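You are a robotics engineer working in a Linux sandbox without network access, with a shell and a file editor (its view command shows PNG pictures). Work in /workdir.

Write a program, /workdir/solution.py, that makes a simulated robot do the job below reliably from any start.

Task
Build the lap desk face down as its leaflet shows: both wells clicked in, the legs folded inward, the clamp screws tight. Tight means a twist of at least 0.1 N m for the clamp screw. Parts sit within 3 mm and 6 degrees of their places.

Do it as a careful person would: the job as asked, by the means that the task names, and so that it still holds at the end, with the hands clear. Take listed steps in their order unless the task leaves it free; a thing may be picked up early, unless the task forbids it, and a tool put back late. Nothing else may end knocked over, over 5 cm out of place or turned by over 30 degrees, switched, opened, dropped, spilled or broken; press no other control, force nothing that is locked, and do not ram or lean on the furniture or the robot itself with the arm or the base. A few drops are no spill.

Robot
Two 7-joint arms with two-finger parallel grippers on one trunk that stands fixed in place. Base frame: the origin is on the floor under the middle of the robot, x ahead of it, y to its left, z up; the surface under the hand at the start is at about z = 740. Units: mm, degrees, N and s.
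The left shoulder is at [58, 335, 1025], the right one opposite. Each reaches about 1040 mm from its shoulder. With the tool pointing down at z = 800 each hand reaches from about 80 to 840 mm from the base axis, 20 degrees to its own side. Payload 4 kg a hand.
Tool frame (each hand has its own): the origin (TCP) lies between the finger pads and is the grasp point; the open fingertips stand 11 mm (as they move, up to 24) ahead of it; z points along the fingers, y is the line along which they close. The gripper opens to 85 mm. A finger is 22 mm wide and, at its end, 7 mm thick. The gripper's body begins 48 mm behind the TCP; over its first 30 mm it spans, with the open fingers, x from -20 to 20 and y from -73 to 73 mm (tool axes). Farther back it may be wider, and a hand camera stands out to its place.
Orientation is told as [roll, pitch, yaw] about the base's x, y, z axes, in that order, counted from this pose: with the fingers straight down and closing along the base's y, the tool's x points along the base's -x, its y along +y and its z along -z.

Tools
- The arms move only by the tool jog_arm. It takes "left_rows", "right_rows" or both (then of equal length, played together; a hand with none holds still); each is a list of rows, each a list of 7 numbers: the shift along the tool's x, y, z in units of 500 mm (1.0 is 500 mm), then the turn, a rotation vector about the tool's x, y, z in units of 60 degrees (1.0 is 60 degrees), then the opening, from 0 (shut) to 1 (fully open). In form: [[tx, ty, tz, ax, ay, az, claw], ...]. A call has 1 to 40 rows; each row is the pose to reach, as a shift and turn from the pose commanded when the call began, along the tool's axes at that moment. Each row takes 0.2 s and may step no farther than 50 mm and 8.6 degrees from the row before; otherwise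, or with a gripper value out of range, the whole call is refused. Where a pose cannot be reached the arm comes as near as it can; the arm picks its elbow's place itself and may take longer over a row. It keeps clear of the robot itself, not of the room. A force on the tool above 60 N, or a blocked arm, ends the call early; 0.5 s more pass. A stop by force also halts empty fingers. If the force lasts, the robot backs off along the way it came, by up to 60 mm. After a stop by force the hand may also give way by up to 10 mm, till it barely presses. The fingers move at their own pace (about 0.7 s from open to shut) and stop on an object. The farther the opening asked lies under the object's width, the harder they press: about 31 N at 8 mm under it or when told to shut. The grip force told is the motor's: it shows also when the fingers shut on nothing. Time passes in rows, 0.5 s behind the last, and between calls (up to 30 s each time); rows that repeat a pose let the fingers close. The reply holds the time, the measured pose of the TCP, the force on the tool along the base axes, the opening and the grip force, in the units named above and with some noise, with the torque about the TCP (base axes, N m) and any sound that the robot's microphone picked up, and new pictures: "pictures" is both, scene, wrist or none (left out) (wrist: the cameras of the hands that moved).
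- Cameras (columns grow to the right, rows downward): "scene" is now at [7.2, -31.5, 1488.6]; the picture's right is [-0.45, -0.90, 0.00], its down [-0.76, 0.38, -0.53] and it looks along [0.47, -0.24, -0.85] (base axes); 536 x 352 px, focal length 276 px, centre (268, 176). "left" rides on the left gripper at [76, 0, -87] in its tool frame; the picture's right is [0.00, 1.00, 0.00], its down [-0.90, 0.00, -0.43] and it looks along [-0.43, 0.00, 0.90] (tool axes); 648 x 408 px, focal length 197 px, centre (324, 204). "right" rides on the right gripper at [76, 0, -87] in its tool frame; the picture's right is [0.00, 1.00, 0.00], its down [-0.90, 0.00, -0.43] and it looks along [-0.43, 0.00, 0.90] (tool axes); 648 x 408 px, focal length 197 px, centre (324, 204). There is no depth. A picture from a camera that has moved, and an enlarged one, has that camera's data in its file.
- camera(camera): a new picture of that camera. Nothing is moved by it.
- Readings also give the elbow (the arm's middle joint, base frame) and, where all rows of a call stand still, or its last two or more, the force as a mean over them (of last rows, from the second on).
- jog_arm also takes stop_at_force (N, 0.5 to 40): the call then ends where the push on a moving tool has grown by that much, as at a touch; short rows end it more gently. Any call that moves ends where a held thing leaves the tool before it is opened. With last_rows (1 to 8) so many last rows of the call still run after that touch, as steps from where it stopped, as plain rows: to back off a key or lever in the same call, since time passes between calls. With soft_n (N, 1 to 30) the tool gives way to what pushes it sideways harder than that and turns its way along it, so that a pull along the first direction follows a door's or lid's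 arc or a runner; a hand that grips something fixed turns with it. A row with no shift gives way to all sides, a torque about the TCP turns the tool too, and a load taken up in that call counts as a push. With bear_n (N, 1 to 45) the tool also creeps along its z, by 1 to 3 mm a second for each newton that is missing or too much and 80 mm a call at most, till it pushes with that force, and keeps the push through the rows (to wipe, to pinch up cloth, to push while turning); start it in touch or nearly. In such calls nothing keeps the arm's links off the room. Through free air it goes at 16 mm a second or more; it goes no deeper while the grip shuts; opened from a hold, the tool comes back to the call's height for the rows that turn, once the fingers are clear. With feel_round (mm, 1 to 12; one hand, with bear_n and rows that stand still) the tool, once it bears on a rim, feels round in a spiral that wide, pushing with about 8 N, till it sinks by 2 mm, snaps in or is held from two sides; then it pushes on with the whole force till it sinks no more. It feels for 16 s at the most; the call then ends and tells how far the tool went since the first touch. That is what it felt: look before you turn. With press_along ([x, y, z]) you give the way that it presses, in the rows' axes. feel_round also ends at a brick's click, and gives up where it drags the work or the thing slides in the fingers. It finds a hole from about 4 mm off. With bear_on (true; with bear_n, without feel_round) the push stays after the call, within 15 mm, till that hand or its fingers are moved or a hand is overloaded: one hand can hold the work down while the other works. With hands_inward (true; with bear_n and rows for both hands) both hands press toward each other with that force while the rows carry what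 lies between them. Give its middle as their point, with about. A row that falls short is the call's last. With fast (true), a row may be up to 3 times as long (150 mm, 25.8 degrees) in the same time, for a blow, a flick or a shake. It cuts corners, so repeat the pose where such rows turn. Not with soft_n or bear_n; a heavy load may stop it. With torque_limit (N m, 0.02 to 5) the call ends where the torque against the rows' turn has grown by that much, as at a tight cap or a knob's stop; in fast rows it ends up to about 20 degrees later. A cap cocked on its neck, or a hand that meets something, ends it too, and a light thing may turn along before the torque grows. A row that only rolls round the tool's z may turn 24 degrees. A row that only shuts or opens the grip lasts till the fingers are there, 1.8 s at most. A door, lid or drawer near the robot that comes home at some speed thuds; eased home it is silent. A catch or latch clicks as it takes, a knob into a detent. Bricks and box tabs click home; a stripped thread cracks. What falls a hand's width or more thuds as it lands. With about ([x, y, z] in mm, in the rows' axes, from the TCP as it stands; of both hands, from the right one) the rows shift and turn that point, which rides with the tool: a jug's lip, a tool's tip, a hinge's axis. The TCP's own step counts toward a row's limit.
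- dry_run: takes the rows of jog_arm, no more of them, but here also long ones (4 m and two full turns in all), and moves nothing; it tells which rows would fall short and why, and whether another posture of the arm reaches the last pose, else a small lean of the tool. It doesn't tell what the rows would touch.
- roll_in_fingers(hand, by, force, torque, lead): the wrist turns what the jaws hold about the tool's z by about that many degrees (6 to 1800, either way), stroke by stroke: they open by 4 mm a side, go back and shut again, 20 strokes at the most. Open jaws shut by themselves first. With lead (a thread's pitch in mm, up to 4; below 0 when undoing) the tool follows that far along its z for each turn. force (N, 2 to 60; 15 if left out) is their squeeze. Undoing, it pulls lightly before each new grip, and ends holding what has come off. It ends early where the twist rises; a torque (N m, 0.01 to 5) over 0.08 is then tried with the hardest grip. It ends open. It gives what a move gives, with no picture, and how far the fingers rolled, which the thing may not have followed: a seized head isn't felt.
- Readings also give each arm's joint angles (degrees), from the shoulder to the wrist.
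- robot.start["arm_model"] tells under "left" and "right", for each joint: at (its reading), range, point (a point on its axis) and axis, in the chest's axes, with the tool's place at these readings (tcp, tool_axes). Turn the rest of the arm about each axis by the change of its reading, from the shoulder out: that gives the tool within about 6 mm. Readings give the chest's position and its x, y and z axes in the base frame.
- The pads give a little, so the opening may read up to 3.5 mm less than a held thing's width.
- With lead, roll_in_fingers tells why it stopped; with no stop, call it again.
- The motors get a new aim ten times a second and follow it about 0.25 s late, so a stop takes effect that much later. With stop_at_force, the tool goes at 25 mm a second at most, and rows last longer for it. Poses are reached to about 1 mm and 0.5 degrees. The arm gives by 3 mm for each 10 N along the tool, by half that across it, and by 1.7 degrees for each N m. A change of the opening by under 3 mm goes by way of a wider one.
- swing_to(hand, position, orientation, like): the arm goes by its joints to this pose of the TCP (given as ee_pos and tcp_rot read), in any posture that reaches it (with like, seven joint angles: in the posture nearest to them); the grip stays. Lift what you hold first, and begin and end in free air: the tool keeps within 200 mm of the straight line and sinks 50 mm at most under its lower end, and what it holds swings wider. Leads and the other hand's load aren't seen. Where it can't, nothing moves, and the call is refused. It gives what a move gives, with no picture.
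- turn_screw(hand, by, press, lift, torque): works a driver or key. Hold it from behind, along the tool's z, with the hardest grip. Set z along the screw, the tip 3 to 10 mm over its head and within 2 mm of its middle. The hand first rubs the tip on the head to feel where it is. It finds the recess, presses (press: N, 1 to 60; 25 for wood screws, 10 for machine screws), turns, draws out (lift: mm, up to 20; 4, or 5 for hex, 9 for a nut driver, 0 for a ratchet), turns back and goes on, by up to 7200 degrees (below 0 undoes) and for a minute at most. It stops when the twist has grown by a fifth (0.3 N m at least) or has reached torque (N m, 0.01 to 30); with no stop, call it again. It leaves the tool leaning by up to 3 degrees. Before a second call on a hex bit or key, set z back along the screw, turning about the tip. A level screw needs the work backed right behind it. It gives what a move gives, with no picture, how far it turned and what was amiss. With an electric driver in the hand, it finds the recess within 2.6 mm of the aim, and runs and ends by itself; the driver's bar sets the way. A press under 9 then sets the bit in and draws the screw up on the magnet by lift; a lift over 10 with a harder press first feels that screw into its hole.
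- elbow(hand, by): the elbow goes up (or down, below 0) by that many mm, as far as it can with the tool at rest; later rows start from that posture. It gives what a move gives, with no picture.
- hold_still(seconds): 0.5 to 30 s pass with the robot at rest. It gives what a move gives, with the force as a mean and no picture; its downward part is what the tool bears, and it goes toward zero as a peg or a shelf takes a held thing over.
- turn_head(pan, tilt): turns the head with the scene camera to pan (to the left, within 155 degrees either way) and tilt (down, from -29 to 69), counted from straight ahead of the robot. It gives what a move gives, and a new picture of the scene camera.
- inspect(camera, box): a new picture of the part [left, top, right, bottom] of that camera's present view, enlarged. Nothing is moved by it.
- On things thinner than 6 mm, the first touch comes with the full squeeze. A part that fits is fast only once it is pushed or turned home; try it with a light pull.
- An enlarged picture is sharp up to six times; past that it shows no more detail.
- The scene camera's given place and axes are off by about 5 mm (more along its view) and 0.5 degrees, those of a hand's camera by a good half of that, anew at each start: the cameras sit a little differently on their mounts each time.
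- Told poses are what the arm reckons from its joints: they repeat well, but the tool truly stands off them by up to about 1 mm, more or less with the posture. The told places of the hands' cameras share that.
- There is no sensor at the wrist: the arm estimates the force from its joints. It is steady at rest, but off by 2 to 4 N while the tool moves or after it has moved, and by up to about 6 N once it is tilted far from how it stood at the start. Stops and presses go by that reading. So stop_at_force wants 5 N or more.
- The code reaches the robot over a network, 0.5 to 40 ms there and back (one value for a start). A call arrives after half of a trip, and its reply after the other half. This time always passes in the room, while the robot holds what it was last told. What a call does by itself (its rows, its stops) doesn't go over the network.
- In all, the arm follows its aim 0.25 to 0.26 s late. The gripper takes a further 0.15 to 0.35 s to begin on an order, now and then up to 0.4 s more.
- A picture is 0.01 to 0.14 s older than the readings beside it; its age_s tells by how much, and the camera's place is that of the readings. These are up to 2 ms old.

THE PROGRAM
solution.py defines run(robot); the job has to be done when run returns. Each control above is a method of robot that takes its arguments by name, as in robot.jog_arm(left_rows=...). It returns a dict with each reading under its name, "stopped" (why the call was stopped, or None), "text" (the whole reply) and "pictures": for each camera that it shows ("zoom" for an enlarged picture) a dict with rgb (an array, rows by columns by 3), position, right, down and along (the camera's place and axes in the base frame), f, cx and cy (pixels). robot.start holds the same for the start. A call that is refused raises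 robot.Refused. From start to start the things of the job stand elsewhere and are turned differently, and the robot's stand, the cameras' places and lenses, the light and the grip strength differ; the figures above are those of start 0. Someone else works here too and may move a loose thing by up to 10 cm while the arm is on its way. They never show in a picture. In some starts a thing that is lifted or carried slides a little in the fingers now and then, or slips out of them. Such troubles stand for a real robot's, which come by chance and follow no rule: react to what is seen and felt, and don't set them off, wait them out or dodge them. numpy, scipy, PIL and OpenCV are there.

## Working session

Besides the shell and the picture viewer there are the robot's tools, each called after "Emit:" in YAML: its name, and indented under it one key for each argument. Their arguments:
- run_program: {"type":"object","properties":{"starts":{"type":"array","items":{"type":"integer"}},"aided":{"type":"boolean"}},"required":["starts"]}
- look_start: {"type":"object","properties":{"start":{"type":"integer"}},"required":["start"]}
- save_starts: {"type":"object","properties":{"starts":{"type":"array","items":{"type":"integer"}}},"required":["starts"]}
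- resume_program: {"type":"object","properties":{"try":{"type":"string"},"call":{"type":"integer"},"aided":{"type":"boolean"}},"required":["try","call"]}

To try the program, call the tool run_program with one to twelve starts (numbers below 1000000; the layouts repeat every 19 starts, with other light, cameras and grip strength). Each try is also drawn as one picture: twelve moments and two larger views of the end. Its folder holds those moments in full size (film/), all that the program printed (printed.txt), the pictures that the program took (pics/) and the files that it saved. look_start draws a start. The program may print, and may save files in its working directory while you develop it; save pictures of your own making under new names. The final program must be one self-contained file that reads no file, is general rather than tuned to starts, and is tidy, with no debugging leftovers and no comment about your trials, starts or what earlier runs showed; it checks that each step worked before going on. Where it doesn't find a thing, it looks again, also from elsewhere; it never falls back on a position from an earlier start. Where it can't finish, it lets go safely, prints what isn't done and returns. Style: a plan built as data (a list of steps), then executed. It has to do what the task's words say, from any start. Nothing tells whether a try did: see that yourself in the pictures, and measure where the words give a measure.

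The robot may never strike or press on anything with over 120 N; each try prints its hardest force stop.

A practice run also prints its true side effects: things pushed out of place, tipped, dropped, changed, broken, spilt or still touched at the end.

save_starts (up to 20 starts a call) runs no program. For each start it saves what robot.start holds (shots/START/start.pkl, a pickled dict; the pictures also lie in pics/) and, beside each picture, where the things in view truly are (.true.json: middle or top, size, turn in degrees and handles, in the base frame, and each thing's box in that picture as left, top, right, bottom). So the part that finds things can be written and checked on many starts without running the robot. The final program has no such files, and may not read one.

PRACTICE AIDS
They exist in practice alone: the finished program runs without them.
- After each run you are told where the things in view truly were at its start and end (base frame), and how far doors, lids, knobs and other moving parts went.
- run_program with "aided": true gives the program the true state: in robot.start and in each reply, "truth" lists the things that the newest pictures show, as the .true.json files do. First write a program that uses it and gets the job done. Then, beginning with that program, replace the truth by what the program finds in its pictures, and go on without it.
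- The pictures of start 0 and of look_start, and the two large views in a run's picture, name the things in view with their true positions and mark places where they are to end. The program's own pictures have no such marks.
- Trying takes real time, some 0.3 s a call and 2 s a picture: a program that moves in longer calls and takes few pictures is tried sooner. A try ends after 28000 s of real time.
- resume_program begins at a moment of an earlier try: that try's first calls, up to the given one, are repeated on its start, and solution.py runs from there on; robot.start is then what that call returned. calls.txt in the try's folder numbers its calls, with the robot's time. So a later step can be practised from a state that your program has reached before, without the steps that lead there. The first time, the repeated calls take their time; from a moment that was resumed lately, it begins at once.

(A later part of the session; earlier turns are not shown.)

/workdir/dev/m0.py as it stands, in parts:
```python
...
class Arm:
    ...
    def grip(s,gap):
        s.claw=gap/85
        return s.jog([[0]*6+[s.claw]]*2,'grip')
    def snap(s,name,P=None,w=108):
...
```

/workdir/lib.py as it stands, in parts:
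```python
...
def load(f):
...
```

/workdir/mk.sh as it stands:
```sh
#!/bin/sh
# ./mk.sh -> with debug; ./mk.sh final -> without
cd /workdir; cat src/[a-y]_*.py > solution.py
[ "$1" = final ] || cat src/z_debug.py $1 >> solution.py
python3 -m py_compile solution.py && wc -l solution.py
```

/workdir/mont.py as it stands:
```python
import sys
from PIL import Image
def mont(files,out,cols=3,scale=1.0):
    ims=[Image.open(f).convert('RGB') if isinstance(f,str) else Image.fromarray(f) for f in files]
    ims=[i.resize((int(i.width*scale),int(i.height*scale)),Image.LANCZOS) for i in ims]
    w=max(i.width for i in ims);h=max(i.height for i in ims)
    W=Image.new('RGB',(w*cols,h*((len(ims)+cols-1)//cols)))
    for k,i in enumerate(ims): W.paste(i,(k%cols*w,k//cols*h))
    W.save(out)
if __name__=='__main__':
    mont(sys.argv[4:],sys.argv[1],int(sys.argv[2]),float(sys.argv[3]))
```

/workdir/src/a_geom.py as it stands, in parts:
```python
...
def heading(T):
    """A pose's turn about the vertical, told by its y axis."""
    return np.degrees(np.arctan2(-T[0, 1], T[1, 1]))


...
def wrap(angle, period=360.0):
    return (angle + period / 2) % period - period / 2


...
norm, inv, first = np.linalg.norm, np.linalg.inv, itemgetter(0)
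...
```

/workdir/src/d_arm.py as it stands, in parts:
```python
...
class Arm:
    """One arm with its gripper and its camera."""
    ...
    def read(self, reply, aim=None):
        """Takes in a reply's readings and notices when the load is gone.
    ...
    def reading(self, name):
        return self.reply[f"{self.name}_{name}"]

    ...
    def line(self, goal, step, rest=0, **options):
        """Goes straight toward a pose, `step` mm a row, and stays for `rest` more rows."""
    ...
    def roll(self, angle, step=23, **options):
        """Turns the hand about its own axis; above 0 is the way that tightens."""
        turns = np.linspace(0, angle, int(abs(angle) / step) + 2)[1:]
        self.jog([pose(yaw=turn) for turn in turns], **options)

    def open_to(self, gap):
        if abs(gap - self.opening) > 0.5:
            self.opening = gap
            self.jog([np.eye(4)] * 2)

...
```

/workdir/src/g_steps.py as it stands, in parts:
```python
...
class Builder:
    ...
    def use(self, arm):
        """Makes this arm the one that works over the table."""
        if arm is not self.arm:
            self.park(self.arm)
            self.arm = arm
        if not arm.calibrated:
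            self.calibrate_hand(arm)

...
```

```bash
cd /workdir
cat > dev/x1.py <<'E'

def run(robot):
    arm = Arm(robot, 'right'); arm.opening = 19
    def ang(full=False):
        c = robot.inspect(camera='right', box=[200, 100, 470, 270])
        S = min((t for t in c['truth'] if t['name'] == 'clamp screw'), key=lambda t: norm(t['centre'] - arm.T[:3, 3]))
        B = [t for t in c['truth'] if t['name'] == 'desk board'][0]
        if full: print(S)
        return round(wrap(S['yaw'] - B['yaw'] - 180) + 180), S['centre'], S['yaw']
    H = arm.T.copy()
    def back():
        arm.open_to(19); arm.roll(wrap(heading(arm.T) - heading(H)))
        r = ang(); H[:2, 3] = np.array(r[1][:2]) + off
        arm.line(H, 3); return r[0]
    def stroke(gap, a, step=8, **k):
        arm.open_to(gap); arm.roll(a, step, **k); s = bool(arm.stopped); t = wrap(heading(H) - heading(arm.T))
        return s, round(t), back()
    r = ang(True); off = H[:2, 3] - r[1][:2]
    out = []
    for lim in (.02, .03, .04, .05, .06, .07, .08, .1):
        for rep in range(2):
            arm.open_to(0); arm.roll(40, 4, torque_limit=lim); out.append((lim, round(wrap(heading(H) - heading(arm.T))) if arm.stopped else '-'))
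            arm.line(H, 3, rest=2)
    print('free', out); back()
    print(stroke(0, 135, 20), stroke(0, 60, 20)); ang(True)
    out = []
    for lim in (.08, .1, .12, .13, .14, .15, .16, .17, .18, .2):
        for rep in range(2):
            s, t, a = stroke(0, 40, 4, torque_limit=lim); out.append((lim, t if s else '-', a))
    print('slip', out)
    for rep in range(4):
        arm.opening = 0; arm.roll(135, 17); print('impact', back(), end='; ')
    for rep in range(3):
        arm.open_to(0); arm.roll(130, 25.7, fast=True); print('fast', back(), end='; ')
    try:
        arm.open_to(0); arm.roll(130, 70, fast=True); print('faster', back(), end='; ')
    except robot.Refused as e: print(e)
E
./mk.sh dev/x1.py
```

```text
1315 solution.py
```

Emit:
resume_program:
  try: "026_start5"
  call: 266
  aided: true

```text
start 5: the program ran to its end; ended at 786 s after 212 calls; force stops 0; side effects: ld screw2 is still touched; picture: runs/028_start5/film.png
truly, at the start (base frame, mm): desk board middle [356.0, -44.0, 755.0], turned -90.0 degrees; folding leg middle [323.0, -337.0, 745.0], turned -105.0 degrees; folding leg middle [605.0, -357.0, 745.0], turned -80.0 degrees; leg clamp middle [410.0, 186.0, 744.0], turned -119.0 degrees; leg clamp middle [517.0, -13.0, 744.0], turned -178.0 degrees; leg clamp middle [679.0, 167.0, 744.0], turned 172.0 degrees; leg clamp middle [498.0, 52.0, 744.0], turned -106.0 degrees; clamp screw middle [614.0, -143.0, 751.0], turned -45.0 degrees; clamp screw middle [494.0, -145.0, 751.0], turned -49.0 degrees; clamp screw middle [520.0, 143.0, 751.0], turned 162.0 degrees; clamp screw middle [593.0, -58.0, 751.0], turned -30.0 degrees; pen well middle [548.0, -192.0, 753.0], turned 96.0 degrees; crayon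 well middle [665.0, -196.0, 752.0], turned 12.0 degrees; bangle middle [525.0, 300.0, 747.0], turned 130.0 degrees; bangle middle [520.0, 395.0, 747.0], turned -150.0 degrees; bangle middle [620.0, 300.0, 747.0], turned -173.0 degrees
truly, at the end (base frame, mm): desk board middle [353.0, -43.0, 755.0], turned -89.0 degrees; folding leg middle [352.0, 37.0, 757.0], turned -89.0 degrees; folding leg middle [354.0, -123.0, 757.0], turned 91.0 degrees; leg clamp middle [404.0, 98.0, 767.0], turned 91.0 degrees; leg clamp middle [407.0, -182.0, 767.0], turned 91.0 degrees; leg clamp middle [303.0, -183.0, 767.0], turned 91.0 degrees; leg clamp middle [300.0, 97.0, 767.0], turned 91.0 degrees; clamp screw middle [494.0, -145.0, 751.0], turned -49.0 degrees; clamp screw middle [404.0, 110.0, 765.0], turned 53.0 degrees; pen well middle [354.0, -121.0, 757.0], turned 7.0 degrees; crayon well middle [352.0, 35.0, 756.0], turned -89.0 degrees; screw holder middle [570.0, 50.0, 746.0], turned -90.0 degrees; bangle middle [525.0, 300.0, 747.0], turned 130.0 degrees; assembly screwdriver middle [673.0, -1.0, 755.0], turned -95.0 degrees; bangle middle [620.0, 300.0, 747.0], turned -173.0 degrees; bangle middle [520.0, 395.0, 747.0], turned -150.0 degrees
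{'name': 'clamp screw', 'centre': [408.0, 108.0, 766.0], 'size': [11.0, 11.0, 21.0], 'yaw': -156.0, 'tilt': 0, 'foot_top_z': [755.0, 776.0]}
free [(0.02, '-'), (0.02, '-'), (0.03, '-'), (0.03, '-'), (0.04, '-'), (0.04, '-'), (0.05, '-'), (0.05, '-'), (0.06, '-'), (0.06, '-'), (0.07, '-'), (0.07, '-'), (0.08, '-'), (0.08, '-'), (0.1, '-'), (0.1, '-')]
(False, 135, 161) (False, 60, 154)
{'name': 'clamp screw', 'centre': [407.0, 108.0, 765.0], 'size': [11.0, 11.0, 21.0], 'yaw': 64.0, 'tilt': 0, 'foot_top_z': [755.0, 776.0]}
slip [(0.08, '-', 153), (0.08, '-', 152), (0.1, '-', 151), (0.1, '-', 151), (0.12, '-', 150), (0.12, '-', 150), (0.13, '-', 149), (0.13, '-', 149), (0.14, '-', 148), (0.14, '-', 148), (0.15, '-', 147), (0.15, '-', 147), (0.16, '-', 147), (0.16, '-', 147), (0.17, '-', 146), (0.17, '-', 146), (0.18, '-', 146), (0.18, '-', 145), (0.2, '-', 145), (0.2, '-', 145)]
impact 144; impact 144; impact 143; impact 143; fast 143; fast 143; fast 142; row 1 steps farther than a row can; nothing moved
```

```bash
cd /workdir && python3 - <<'E'
s=open('dev/x1.py').read()
s=s[:s.index("    out = []")]+'''    now = stroke(0, 90, 20)[2]
    for step in (3, 12):
        for lim in (.02, .04, .06, .08, .1, .12, .15):
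            arm.open_to(0); arm.roll(now - 135, step, torque_limit=lim); s = arm.stopped[-110:]; t = wrap(heading(H) - heading(arm.T)); tq = arm.reading('torque')
            a = back(); print(step, lim, 'from', now, 'hand', round(now - t), 'screw', a, tq[2], s if lim < .03 else bool(s))
            now = stroke(0, a - 205, 10)[2]
'''
open('dev/x1.py','w').write(s)
E
./mk.sh dev/x1.py
```

```text
1302 solution.py
```

Emit:
resume_program:
  try: "026_start5"
  call: 266
  aided: true

```text
start 5: the program ran to its end; ended at 698 s after 176 calls; force stops 0; side effects: none; picture: runs/029_start5/film.png
truly, at the start (base frame, mm): desk board middle [356.0, -44.0, 755.0], turned -90.0 degrees; folding leg middle [323.0, -337.0, 745.0], turned -105.0 degrees; folding leg middle [605.0, -357.0, 745.0], turned -80.0 degrees; leg clamp middle [410.0, 186.0, 744.0], turned -119.0 degrees; leg clamp middle [517.0, -13.0, 744.0], turned -178.0 degrees; leg clamp middle [679.0, 167.0, 744.0], turned 172.0 degrees; leg clamp middle [498.0, 52.0, 744.0], turned -106.0 degrees; clamp screw middle [614.0, -143.0, 751.0], turned -45.0 degrees; clamp screw middle [494.0, -145.0, 751.0], turned -49.0 degrees; clamp screw middle [520.0, 143.0, 751.0], turned 162.0 degrees; clamp screw middle [593.0, -58.0, 751.0], turned -30.0 degrees; pen well middle [548.0, -192.0, 753.0], turned 96.0 degrees; crayon well middle [665.0, -196.0, 752.0], turned 12.0 degrees; bangle middle [525.0, 300.0, 747.0], turned 130.0 degrees; bangle middle [520.0, 395.0, 747.0], turned -150.0 degrees; bangle middle [620.0, 300.0, 747.0], turned -173.0 degrees
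truly, at the end (base frame, mm): desk board middle [355.0, -43.0, 755.0], turned -90.0 degrees; folding leg middle [355.0, 37.0, 757.0], turned -90.0 degrees; folding leg middle [355.0, -124.0, 757.0], turned 90.0 degrees; leg clamp middle [407.0, 97.0, 767.0], turned 88.0 degrees; leg clamp middle [407.0, -183.0, 767.0], turned 90.0 degrees; leg clamp middle [303.0, -183.0, 767.0], turned 90.0 degrees; leg clamp middle [304.0, 97.0, 767.0], turned 90.0 degrees; clamp screw middle [494.0, -145.0, 751.0], turned -49.0 degrees; clamp screw middle [407.0, 109.0, 765.0], turned 115.0 degrees; pen well middle [355.0, -121.0, 757.0], turned 6.0 degrees; crayon well middle [355.0, 35.0, 756.0], turned -90.0 degrees; screw holder middle [570.0, 50.0, 746.0], turned -90.0 degrees; bangle middle [525.0, 300.0, 747.0], turned 130.0 degrees; assembly screwdriver middle [673.0, -1.0, 755.0], turned -95.0 degrees; bangle middle [620.0, 300.0, 747.0], turned -173.0 degrees; bangle middle [520.0, 395.0, 747.0], turned -150.0 degrees
{'name': 'clamp screw', 'centre': [408.0, 108.0, 766.0], 'size': [11.0, 11.0, 21.0], 'yaw': -156.0, 'tilt': 0, 'foot_top_z': [755.0, 776.0]}
3 0.02 from 204 hand 154 screw 157 -0.14 topped in row 19 (right hand): the torque grew by the amount asked; the commanded pose is now the measured one
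3 0.04 from 203 hand 142 screw 153 -0.13 True
3 0.06 from 205 hand 157 screw 157 -0.12 True
3 0.08 from 204 hand 135 screw 153 -0.14 False
3 0.1 from 205 hand 135 screw 153 -0.13 False
3 0.12 from 204 hand 135 screw 152 -0.14 False
3 0.15 from 205 hand 135 screw 153 -0.25 False
12 0.02 from 205 hand 135 screw 153 -0.09 
12 0.04 from 205 hand 135 screw 153 -0.03 False
12 0.06 from 205 hand 135 screw 153 -0.09 False
12 0.08 from 205 hand 135 screw 153 -0.08 False
12 0.1 from 205 hand 135 screw 153 -0.02 False
12 0.12 from 205 hand 135 screw 153 0.03 False
12 0.15 from 205 hand 135 screw 153 -0.15 False
```

```bash
cd /workdir && cat > st3.py <<'E'
import re,sys,glob,numpy as np
for d in sorted(glob.glob(f'runs/{sys.argv[1]}_*')):
    L=open(d+'/log.txt').read().split('\n'); S=[];O=[]
    for l in L:
        if '== tighten' in l: S.append([])
        m=re.search(r'x\[0.0, 0.0, 0.0, -?0.0, -?0.0, (135|45).0, 0.0\].* T(\S+) g\S+/(\S+)',l)
        if m: S[-1].append(float(m[2]));g=m[3]
        m=re.search(r'2x\[0.0, 0.0, 0.0, -?0.0, -?0.0, 0.0, 19.0\].* T(\S+) g',l)
        if m: O.append(float(m[1]))
    if S:
        f=np.concatenate([s[:15] for s in S]);k=np.concatenate([s[16:] for s in S])
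        print(d[5:],g,'free %.3f+-%.3f'%(f.mean(),f.std()),'16th %.3f'%np.mean([s[15] for s in S]),'slip %.3f n%d'%(k.mean(),len(k)),'open %.3f+-%.3f'%(np.mean(O),np.std(O)))
E
python3 st3.py 026
```

```text
026_start0 30.7 free -0.054+-0.071 16th -0.098 slip -0.073 n10 open -0.080+-0.076
026_start1 25.3 free 0.048+-0.102 16th 0.050 slip 0.105 n11 open 0.057+-0.095
026_start15 41.5 free -0.053+-0.136 16th 0.000 slip -0.042 n9 open -0.067+-0.106
026_start2 26.1 free -0.097+-0.084 16th -0.095 slip -0.029 n8 open -0.091+-0.079
026_start5 23.7 free -0.138+-0.063 16th -0.155 slip -0.121 n11 open -0.132+-0.061
026_start6 30.2 free 0.019+-0.073 16th 0.012 slip 0.033 n9 open -0.004+-0.075
026_start7 39.8 free 0.048+-0.099 16th -0.067 slip 0.097 n7 open 0.041+-0.098
026_start8 40.8 free 0.023+-0.117 16th 0.015 slip 0.089 n8 open 0.059+-0.112
026_start9 25.7 free -0.093+-0.056 16th -0.105 slip -0.094 n8 open -0.089+-0.052
```

```bash
cd /workdir && python3 - <<'E'
s=open('dev/x1.py').read()
s=s[:s.index("    now = stroke")]+'''    now = stroke(0, 90, 20)[2]
    for a, n in ((15, 3), (40, 3), (80, 3), (40, 7)):
        print('seat', stroke(0, now - 140, 10)[2], end=' ')
        for rep in range(n): print(a, stroke(0, a, a / 39.5)[2], ang()[1], end='; ')
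        now = stroke(0, -50, 10)[2]; print('undo ->', now)
        for rep in range(6):
            if now > 170: break
            now = stroke(0, -40, 1.02)[2]; print('slow undo ->', now)
'''
open('dev/x1.py','w').write(s)
E
./mk.sh dev/x1.py; ls v | head -50; ls runs/002_start0/pics | head -20
```

```text
1304 solution.py
a.png
b.png
sc0.png
sc12.png
sc18.png
sc6.png
000_left.json
000_left.png
000_right.json
000_right.png
000_scene.json
000_scene.png
004_scene.json
004_scene.png
005_zoom.json
005_zoom.png
```

Emit:
resume_program:
  try: "026_start5"
  call: 266
  aided: true

```text
start 5: the program ran to its end; ended at 871 s after 222 calls; force stops 0; side effects: none; picture: runs/030_start5/film.png
truly, at the start (base frame, mm): desk board middle [356.0, -44.0, 755.0], turned -90.0 degrees; folding leg middle [323.0, -337.0, 745.0], turned -105.0 degrees; folding leg middle [605.0, -357.0, 745.0], turned -80.0 degrees; leg clamp middle [410.0, 186.0, 744.0], turned -119.0 degrees; leg clamp middle [517.0, -13.0, 744.0], turned -178.0 degrees; leg clamp middle [679.0, 167.0, 744.0], turned 172.0 degrees; leg clamp middle [498.0, 52.0, 744.0], turned -106.0 degrees; clamp screw middle [614.0, -143.0, 751.0], turned -45.0 degrees; clamp screw middle [494.0, -145.0, 751.0], turned -49.0 degrees; clamp screw middle [520.0, 143.0, 751.0], turned 162.0 degrees; clamp screw middle [593.0, -58.0, 751.0], turned -30.0 degrees; pen well middle [548.0, -192.0, 753.0], turned 96.0 degrees; crayon well middle [665.0, -196.0, 752.0], turned 12.0 degrees; bangle middle [525.0, 300.0, 747.0], turned 130.0 degrees; bangle middle [520.0, 395.0, 747.0], turned -150.0 degrees; bangle middle [620.0, 300.0, 747.0], turned -173.0 degrees
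truly, at the end (base frame, mm): desk board middle [355.0, -43.0, 755.0], turned -90.0 degrees; folding leg middle [355.0, 37.0, 757.0], turned -90.0 degrees; folding leg middle [355.0, -124.0, 757.0], turned 90.0 degrees; leg clamp middle [407.0, 97.0, 767.0], turned 88.0 degrees; leg clamp middle [407.0, -183.0, 767.0], turned 90.0 degrees; leg clamp middle [303.0, -183.0, 767.0], turned 90.0 degrees; leg clamp middle [303.0, 97.0, 767.0], turned 90.0 degrees; clamp screw middle [494.0, -145.0, 751.0], turned -49.0 degrees; clamp screw middle [407.0, 109.0, 765.0], turned 101.0 degrees; pen well middle [355.0, -121.0, 757.0], turned 6.0 degrees; crayon well middle [355.0, 35.0, 756.0], turned -90.0 degrees; screw holder middle [570.0, 50.0, 746.0], turned -90.0 degrees; bangle middle [525.0, 300.0, 747.0], turned 130.0 degrees; assembly screwdriver middle [673.0, -1.0, 755.0], turned -95.0 degrees; bangle middle [620.0, 300.0, 747.0], turned -173.0 degrees; bangle middle [520.0, 395.0, 747.0], turned -150.0 degrees
{'name': 'clamp screw', 'centre': [408.0, 108.0, 766.0], 'size': [11.0, 11.0, 21.0], 'yaw': -156.0, 'tilt': 0, 'foot_top_z': [755.0, 776.0]}
seat 153 15 151 [407.0, 108.0, 765.0]; 15 149 [407.0, 108.0, 765.0]; 15 148 [407.0, 109.0, 765.0]; undo -> 148
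slow undo -> 152
slow undo -> 190
seat 157 40 153 [407.0, 109.0, 765.0]; 40 151 [407.0, 109.0, 765.0]; 40 149 [407.0, 109.0, 765.0]; undo -> 150
slow undo -> 154
slow undo -> 193
seat 156 80 153 [407.0, 109.0, 765.0]; 80 150 [407.0, 109.0, 765.0]; 80 148 [407.0, 109.0, 765.0]; undo -> 149
slow undo -> 153
slow undo -> 193
seat 156 40 153 [407.0, 109.0, 765.0]; 40 150 [407.0, 109.0, 765.0]; 40 149 [407.0, 109.0, 765.0]; 40 147 [407.0, 109.0, 765.0]; 40 146 [407.0, 109.0, 765.0]; 40 145 [407.0, 109.0, 765.0]; 40 145 [407.0, 109.0, 765.0]; undo -> 145
slow undo -> 148
slow undo -> 151
slow undo -> 191
```

```bash
cd /workdir
grep -E "proud|see_screw|== tighten" runs/026_start8/log.txt | head -18 | sed -E 's/SEE.*TRUE/T/' | cut -c1-100 | paste - -
python3 - <<'E'
s=open('dev/x1.py').read()
s=s[:s.index("    now = stroke")]+'''    for rep in range(6):
        was = ang()[0]; now = stroke(0, 100, 20)[2]; print(now, end=' ')
        if abs(wrap(was - now)) < 20: break
    now = stroke(0, -60, 10)[2]
    for lim in (.02, .05, .08, .1, .1, .12, .12, .14, .14, .16, .18, .2):
        arm.open_to(0); arm.roll(75, 2, torque_limit=lim); s = arm.stopped; t = wrap(heading(H) - heading(arm.T))
        a = back(); print(lim, 'from', now, 'hand', round(now - t), 'screw', a, bool(s))
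        now = stroke(0, wrap(a - now) - 1, 10)[2]
'''
open('dev/x1.py','w').write(s)
E
./mk.sh dev/x1.py
```

```text
 332.3 #188 == tighten screw 1	 344.8 #192 T [307, 81, 771] y-128 t0
 352.4 #199 T [307, 81, 771] y-128 t0	 352.4 #199 proud 5.98 same 0.000 [ 0.44 -0.12 15.  ]
 389.1 #221 T [308, 82, 769] y-75 t0	 389.1 #221 proud 4.70 same 0.474 [ 0.14  0.41 17.09]
 424.3 #243 T [308, 81, 767] y-30 t0	 424.3 #243 proud 2.62 same 0.376 [ 0.35 -0.88 18.32]
 460.3 #265 T [307, 81, 766] y18 t0	 460.3 #265 proud 1.05 same 0.401 [ 0.7   0.31 20.15]
 467.5 #271 T [306, 81, 765] y-115 t0	 467.5 #271 proud 0.93 same 0.369 [ 2.23 -0.25 20.53]
 475.5 #278 T [306, 81, 765] y-144 t0	 475.5 #278 proud 0.48 same 0.444 [ 0.21  0.14 20.35]
 483.3 #284 T [306, 81, 765] y-145 t0	 483.3 #284 proud 0.31 same 0.959 [ 0.62 -0.16 21.26]
 513.4 #303 == tighten screw 2	 526.0 #307 T [410, 75, 771] y-177 t0
1304 solution.py
```

Emit:
resume_program:
  try: "026_start8"
  call: 265
  aided: true

```text
start 8: the program ran to its end; ended at 643 s after 173 calls; force stops 0; side effects: ld clamp3 is still touched; picture: runs/031_start8/film.png
truly, at the start (base frame, mm): desk board middle [350.0, -74.0, 755.0], turned -93.0 degrees; folding leg middle [335.0, -352.0, 745.0], turned -102.0 degrees; folding leg middle [547.0, -404.0, 745.0], turned -85.0 degrees; leg clamp middle [560.0, 167.0, 744.0], turned 56.0 degrees; leg clamp middle [648.0, -141.0, 744.0], turned -104.0 degrees; leg clamp middle [567.0, -48.0, 744.0], turned 28.0 degrees; leg clamp middle [507.0, 77.0, 744.0], turned 123.0 degrees; clamp screw middle [399.0, 226.0, 751.0], turned -33.0 degrees; clamp screw middle [644.0, 156.0, 751.0], turned -63.0 degrees; clamp screw middle [580.0, -184.0, 751.0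], turned 111.0 degrees; clamp screw middle [464.0, 213.0, 751.0], turned -84.0 degrees; pen well middle [563.0, -250.0, 753.0], turned -39.0 degrees; crayon well middle [561.0, -120.0, 752.0], turned -79.0 degrees; bangle middle [525.0, 300.0, 747.0], turned 130.0 degrees; screw holder middle [570.0, 50.0, 746.0], turned -90.0 degrees; bangle middle [620.0, 300.0, 747.0], turned -173.0 degrees
truly, at the end (base frame, mm): desk board middle [350.0, -76.0, 755.0], turned -93.0 degrees; folding leg middle [355.0, 4.0, 757.0], turned -94.0 degrees; folding leg middle [345.0, -156.0, 757.0], turned 87.0 degrees; leg clamp middle [410.0, 61.0, 767.0], turned -94.0 degrees; leg clamp middle [393.0, -219.0, 767.0], turned -93.0 degrees; leg clamp middle [290.0, -213.0, 767.0], turned -93.0 degrees; leg clamp middle [306.0, 67.0, 767.0], turned -95.0 degrees; clamp screw middle [307.0, 80.0, 765.0], turned -110.0 degrees; clamp screw middle [644.0, 156.0, 751.0], turned -63.0 degrees; clamp screw middle [580.0, -184.0, 751.0], turned 111.0 degrees; clamp screw middle [464.0, 213.0, 751.0], turned -84.0 degrees; pen well middle [345.0, -154.0, 757.0], turned -133.0 degrees; crayon well middle [355.0, 2.0, 756.0], turned 87.0 degrees; screw holder middle [570.0, 50.0, 746.0], turned -90.0 degrees; bangle middle [525.0, 300.0, 747.0], turned 130.0 degrees; assembly screwdriver middle [646.0, 26.0, 755.0], turned -91.0 degrees
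{'name': 'clamp screw', 'centre': [307.0, 81.0, 766.0], 'size': [11.0, 11.0, 21.0], 'yaw': 18.0, 'tilt': 0, 'foot_top_z': [755.0, 776.0]}
13 310 309 0.02 from 350 hand 350 screw 350 True
0.05 from 351 hand 350 screw 350 True
0.08 from 352 hand 347 screw 347 True
0.1 from 353 hand 345 screw 345 True
0.1 from 353 hand 319 screw 320 True
0.12 from 354 hand 352 screw 352 True
0.12 from 355 hand 343 screw 343 True
0.14 from 356 hand 331 screw 331 True
0.14 from 357 hand 315 screw 317 True
0.16 from 358 hand 283 screw 313 False
0.18 from 340 hand 325 screw 325 True
0.2 from 341 hand 328 screw 327 True
```

```bash
cd /workdir && cat > t5.py <<'E'
from lib import *
last=None
for f in sorted(glob.glob('runs/026_start7/pics/*.true.json')): 
    print(f); break
for f in sorted(glob.glob('runs/026_start7/see*.pkl'))[:45]:
    d=pickle.load(open(f,'rb'))
    s=[(t['centre'],t['tilt']) for t in d['truth'] if t['name']=='clamp screw' and t['centre'][1]>200]
    if s: print(f[-10:],s)
E
python3 t5.py; ls runs/026_start7/film; ls runs/026_start7/pics | wc -l; grep -E "swing" runs/026_start7/log.txt | sed -n '8,26p' | cut -c1-75
```

```text
see004.pkl [([467.0, 235.0, 751.0], 0)]
see005.pkl [([467.0, 235.0, 751.0], 0)]
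see006.pkl [([467.0, 235.0, 751.0], 0)]
see009.pkl [([467.0, 235.0, 751.0], 0)]
see010.pkl [([467.0, 235.0, 751.0], 0)]
see011.pkl [([467.0, 235.0, 751.0], 0)]
see012.pkl [([467.0, 235.0, 751.0], 0)]
see015.pkl [([467.0, 235.0, 751.0], 0)]
see016.pkl [([467.0, 235.0, 751.0], 0)]
see017.pkl [([467.0, 235.0, 751.0], 0)]
see018.pkl [([467.0, 235.0, 751.0], 0)]
see021.pkl [([467.0, 235.0, 751.0], 0)]
see022.pkl [([467.0, 235.0, 751.0], 0)]
see023.pkl [([467.0, 235.0, 751.0], 0)]
see024.pkl [([467.0, 235.0, 751.0], 0)]
see027.pkl [([467.0, 235.0, 751.0], 0)]
see028.pkl [([467.0, 235.0, 751.0], 0)]
see029.pkl [([467.0, 235.0, 751.0], 0)]
see030.pkl [([467.0, 235.0, 751.0], 0)]
see033.pkl [([467.0, 235.0, 751.0], 0)]
see037.pkl [([467.0, 235.0, 751.0], 0)]
see038.pkl [([467.0, 235.0, 751.0], 0)]
see039.pkl [([467.0, 235.0, 751.0], 0)]
see042.pkl [([467.0, 235.0, 751.0], 0)]
see043.pkl [([467.0, 235.0, 751.0], 0)]
see044.pkl [([467.0, 235.0, 751.0], 0)]
see045.pkl [([467.0, 235.0, 751.0], 0)]
see048.pkl [([467.0, 235.0, 751.0], 0)]
see049.pkl [([467.0, 235.0, 751.0], 0)]
see050.pkl [([467.0, 235.0, 751.0], 0)]
see051.pkl [([467.0, 235.0, 751.0], 0)]
see061.pkl [([432.0, 303.0, 744.0], 80)]
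see063.pkl [([432.0, 303.0, 744.0], 80)]
see065.pkl [([432.0, 303.0, 744.0], 80)]
see067.pkl [([432.0, 303.0, 744.0], 80)]
see069.pkl [([432.0, 303.0, 744.0], 80)]
see071.pkl [([432.0, 303.0, 744.0], 80)]
see073.pkl [([432.0, 303.0, 744.0], 80)]
see075.pkl [([432.0, 303.0, 744.0], 80)]
see077.pkl [([432.0, 303.0, 744.0], 80)]
00_0s.png
01_52s.png
02_101s.png
03_140s.png
04_199s.png
05_282s.png
06_378s.png
07_520s.png
08_701s.png
09_821s.png
10_956s.png
11_1019s.png
336
  94.9 #42    r swing   p[541.1, -123.8, 822.0] r[0.2, -0.2, -179.2] F[-0.6
 112.2 #50    r swing   p[344.3, 51.4, 825.2] r[0.0, 0.0, -0.9] F[0.0, -0.5
 131.9 #60    r swing   p[390.7, -337.6, 812.0] r[-0.2, -0.1, 108.1] F[1.3,
 145.7 #69    r swing   p[345.2, 113.8, 824.1] r[-0.2, 0.0, 178.7] F[2.5, -
 162.4 #79    r swing   p[510.9, -346.6, 812.1] r[0.0, 0.0, -135.3] F[-1.2,
 178.9 #88    r swing   p[341.5, -165.7, 824.2] r[-0.1, 0.0, -1.1] F[1.1, -
 199.3 #98    r swing   p[516.1, 90.9, 813.3] r[0.0, -0.2, -170.6] F[-0.4, 
 212.4 #106    r swing   p[293.9, 115.0, 836.0] r[0.1, 0.1, -91.2] F[0.9, 0
 225.9 #116    r swing   p[480.1, -364.7, 1180.7] r[0.0, 0.2, -90.1] F[0.5,
 230.2 #118    l swing   p[343.8, -26.3, 880.0] r[0.0, 0.1, -121.8] F[0.7, 
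 237.6 #121    l swing   p[343.5, -25.9, 880.2] r[-0.2, 0.0, 128.6] F[-0.3,
 245.0 #124    l swing   p[343.5, -26.0, 880.0] r[-0.1, 0.0, 18.3] F[-0.1, 
 249.8 #127    l swing   p[582.6, 177.3, 811.7] r[0.2, 0.2, 91.9] F[0.3, -2
 265.5 #136    l swing   p[398.0, 111.9, 833.9] r[-0.2, -0.2, -1.1] F[1.4, 
 282.3 #146    l swing   p[512.0, -13.0, 813.8] r[0.2, -0.1, 132.3] F[-0.3,
 293.4 #154    l swing   p[286.2, -165.3, 835.8] r[0.3, -0.1, 88.8] F[1.4, 
 309.1 #164    l swing   p[479.9, 364.8, 1180.6] r[0.1, 0.1, -90.0] F[-0.7,
 313.5 #166    r swing   p[581.8, -210.9, 811.9] r[0.1, 0.0, -108.8] F[1.2,
 329.1 #175    r swing   p[392.4, -168.5, 834.0] r[-0.2, 0.0, 178.7] F[0.8,
```

View /workdir/runs/026_start7/survey2.jpg

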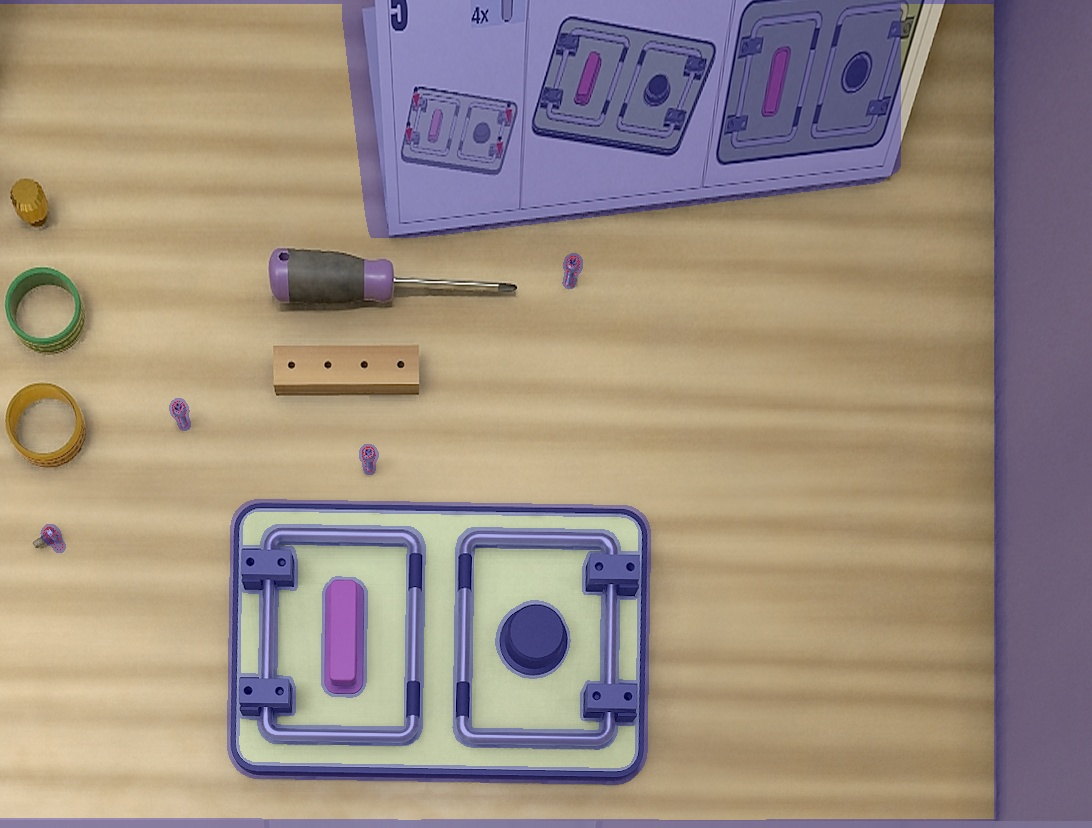

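```bash
cd /workdir
cat > st4.py <<'E'
import re,sys,glob,numpy as np,collections
S=collections.defaultdict(list);snap=collections.Counter()
for d in sorted(sum((glob.glob(f'runs/{a}_*') for a in sys.argv[1:]),[])):
    L=open(d+'/log.txt').read().split('\n')
    for i,l in enumerate(L):
        m=re.search(r'SEE \d+ (\w+) (.*) s(\d\S+) mid',l)
        if m and not (m[1]=='see_load' and ' load [' in L[i+1]): S[m[1],m[2]].append(float(m[3]))
        m=re.search(r'== insert (\w+)',l)
        if m: cur=m[1];snap[cur,'n']+=1
        m=re.search(r'heard: (\w+)',l)
        if m: snap[cur,m[1]]+=1
        if 'feel_round' in l: snap[cur,'round']+=1
        elif 'bear_n' in l: snap[cur,'bear']+=1
for k,v in sorted(S.items()): print(k,len(v),sorted(v)[:7],np.median(v))
print(dict(snap))
E
python3 st4.py 026
```

```text
('calibrate_hand', 'board') 51 [0.92, 0.93, 0.93, 0.93, 0.94, 0.94, 0.94] 0.96
('check_seat', 'clamp') 36 [0.74, 0.74, 0.75, 0.75, 0.77, 0.78, 0.78] 0.81
('check_seat', 'crayon well') 9 [0.99, 0.99, 0.99, 0.99, 0.99, 1.0, 1.0] 0.99
('check_seat', 'leg') 18 [0.65, 0.73, 0.73, 0.73, 0.76, 0.78, 0.78] 0.79
('check_seat', 'pen well') 10 [1.0, 1.0, 1.0, 1.0, 1.0, 1.0, 1.0] 1.0
('check_seat', 'screw head') 35 [0.75, 0.75, 0.76, 0.78, 0.78, 0.79, 0.8] 0.83
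('see_board', 'board') 568 [0.86, 0.88, 0.89, 0.9, 0.9, 0.91, 0.91] 1.0
('see_load', 'clamp') 36 [0.23, 0.56, 0.62, 0.63, 0.65, 0.71, 0.73] 0.79
('see_load', 'crayon well') 33 [0.53, 0.82, 0.82, 0.83, 0.83, 0.83, 0.86] 0.96
('see_load', 'leg') 19 [0.5, 0.55, 0.65, 0.82, 0.84, 0.84, 0.84] 0.85
('see_load', 'pen well') 10 [0.98, 0.99, 0.99, 0.99, 0.99, 0.99, 0.99] 0.99
('see_load', 'screw') 35 [0.53, 0.59, 0.6, 0.62, 0.66, 0.69, 0.71] 0.81
('see_loose', 'clamp') 36 [0.59, 0.65, 0.65, 0.66, 0.68, 0.71, 0.72] 0.895
('see_loose', 'crayon well') 22 [0.0, 0.8, 0.96, 0.97, 0.97, 0.98, 0.98] 0.985
('see_loose', 'leg') 18 [0.68, 0.69, 0.71, 0.72, 0.73, 0.73, 0.73] 0.76
('see_loose', 'pen well') 10 [0.87, 0.89, 0.9, 0.91, 0.92, 0.92, 0.92] 0.92
('see_loose', 'screw') 41 [0.0, 0.1, 0.12, 0.13, 0.2, 0.23, 0.66] 0.85
('see_screw', 'screw head') 327 [0.59, 0.6, 0.6, 0.6, 0.6, 0.61, 0.62] 0.73
{('pen', 'n'): 10, ('pen', 'snap'): 10, ('crayon', 'n'): 33, ('crayon', 'snap'): 9, ('leg', 'n'): 19, ('clamp', 'n'): 36, ('screw', 'n'): 35, ('crayon', 'pop'): 1, ('clamp', 'bear'): 2, ('clamp', 'round'): 1, ('crayon', 'bear'): 24, ('crayon', 'round'): 24, ('leg', 'bear'): 1, ('screw', 'bear'): 1}
```

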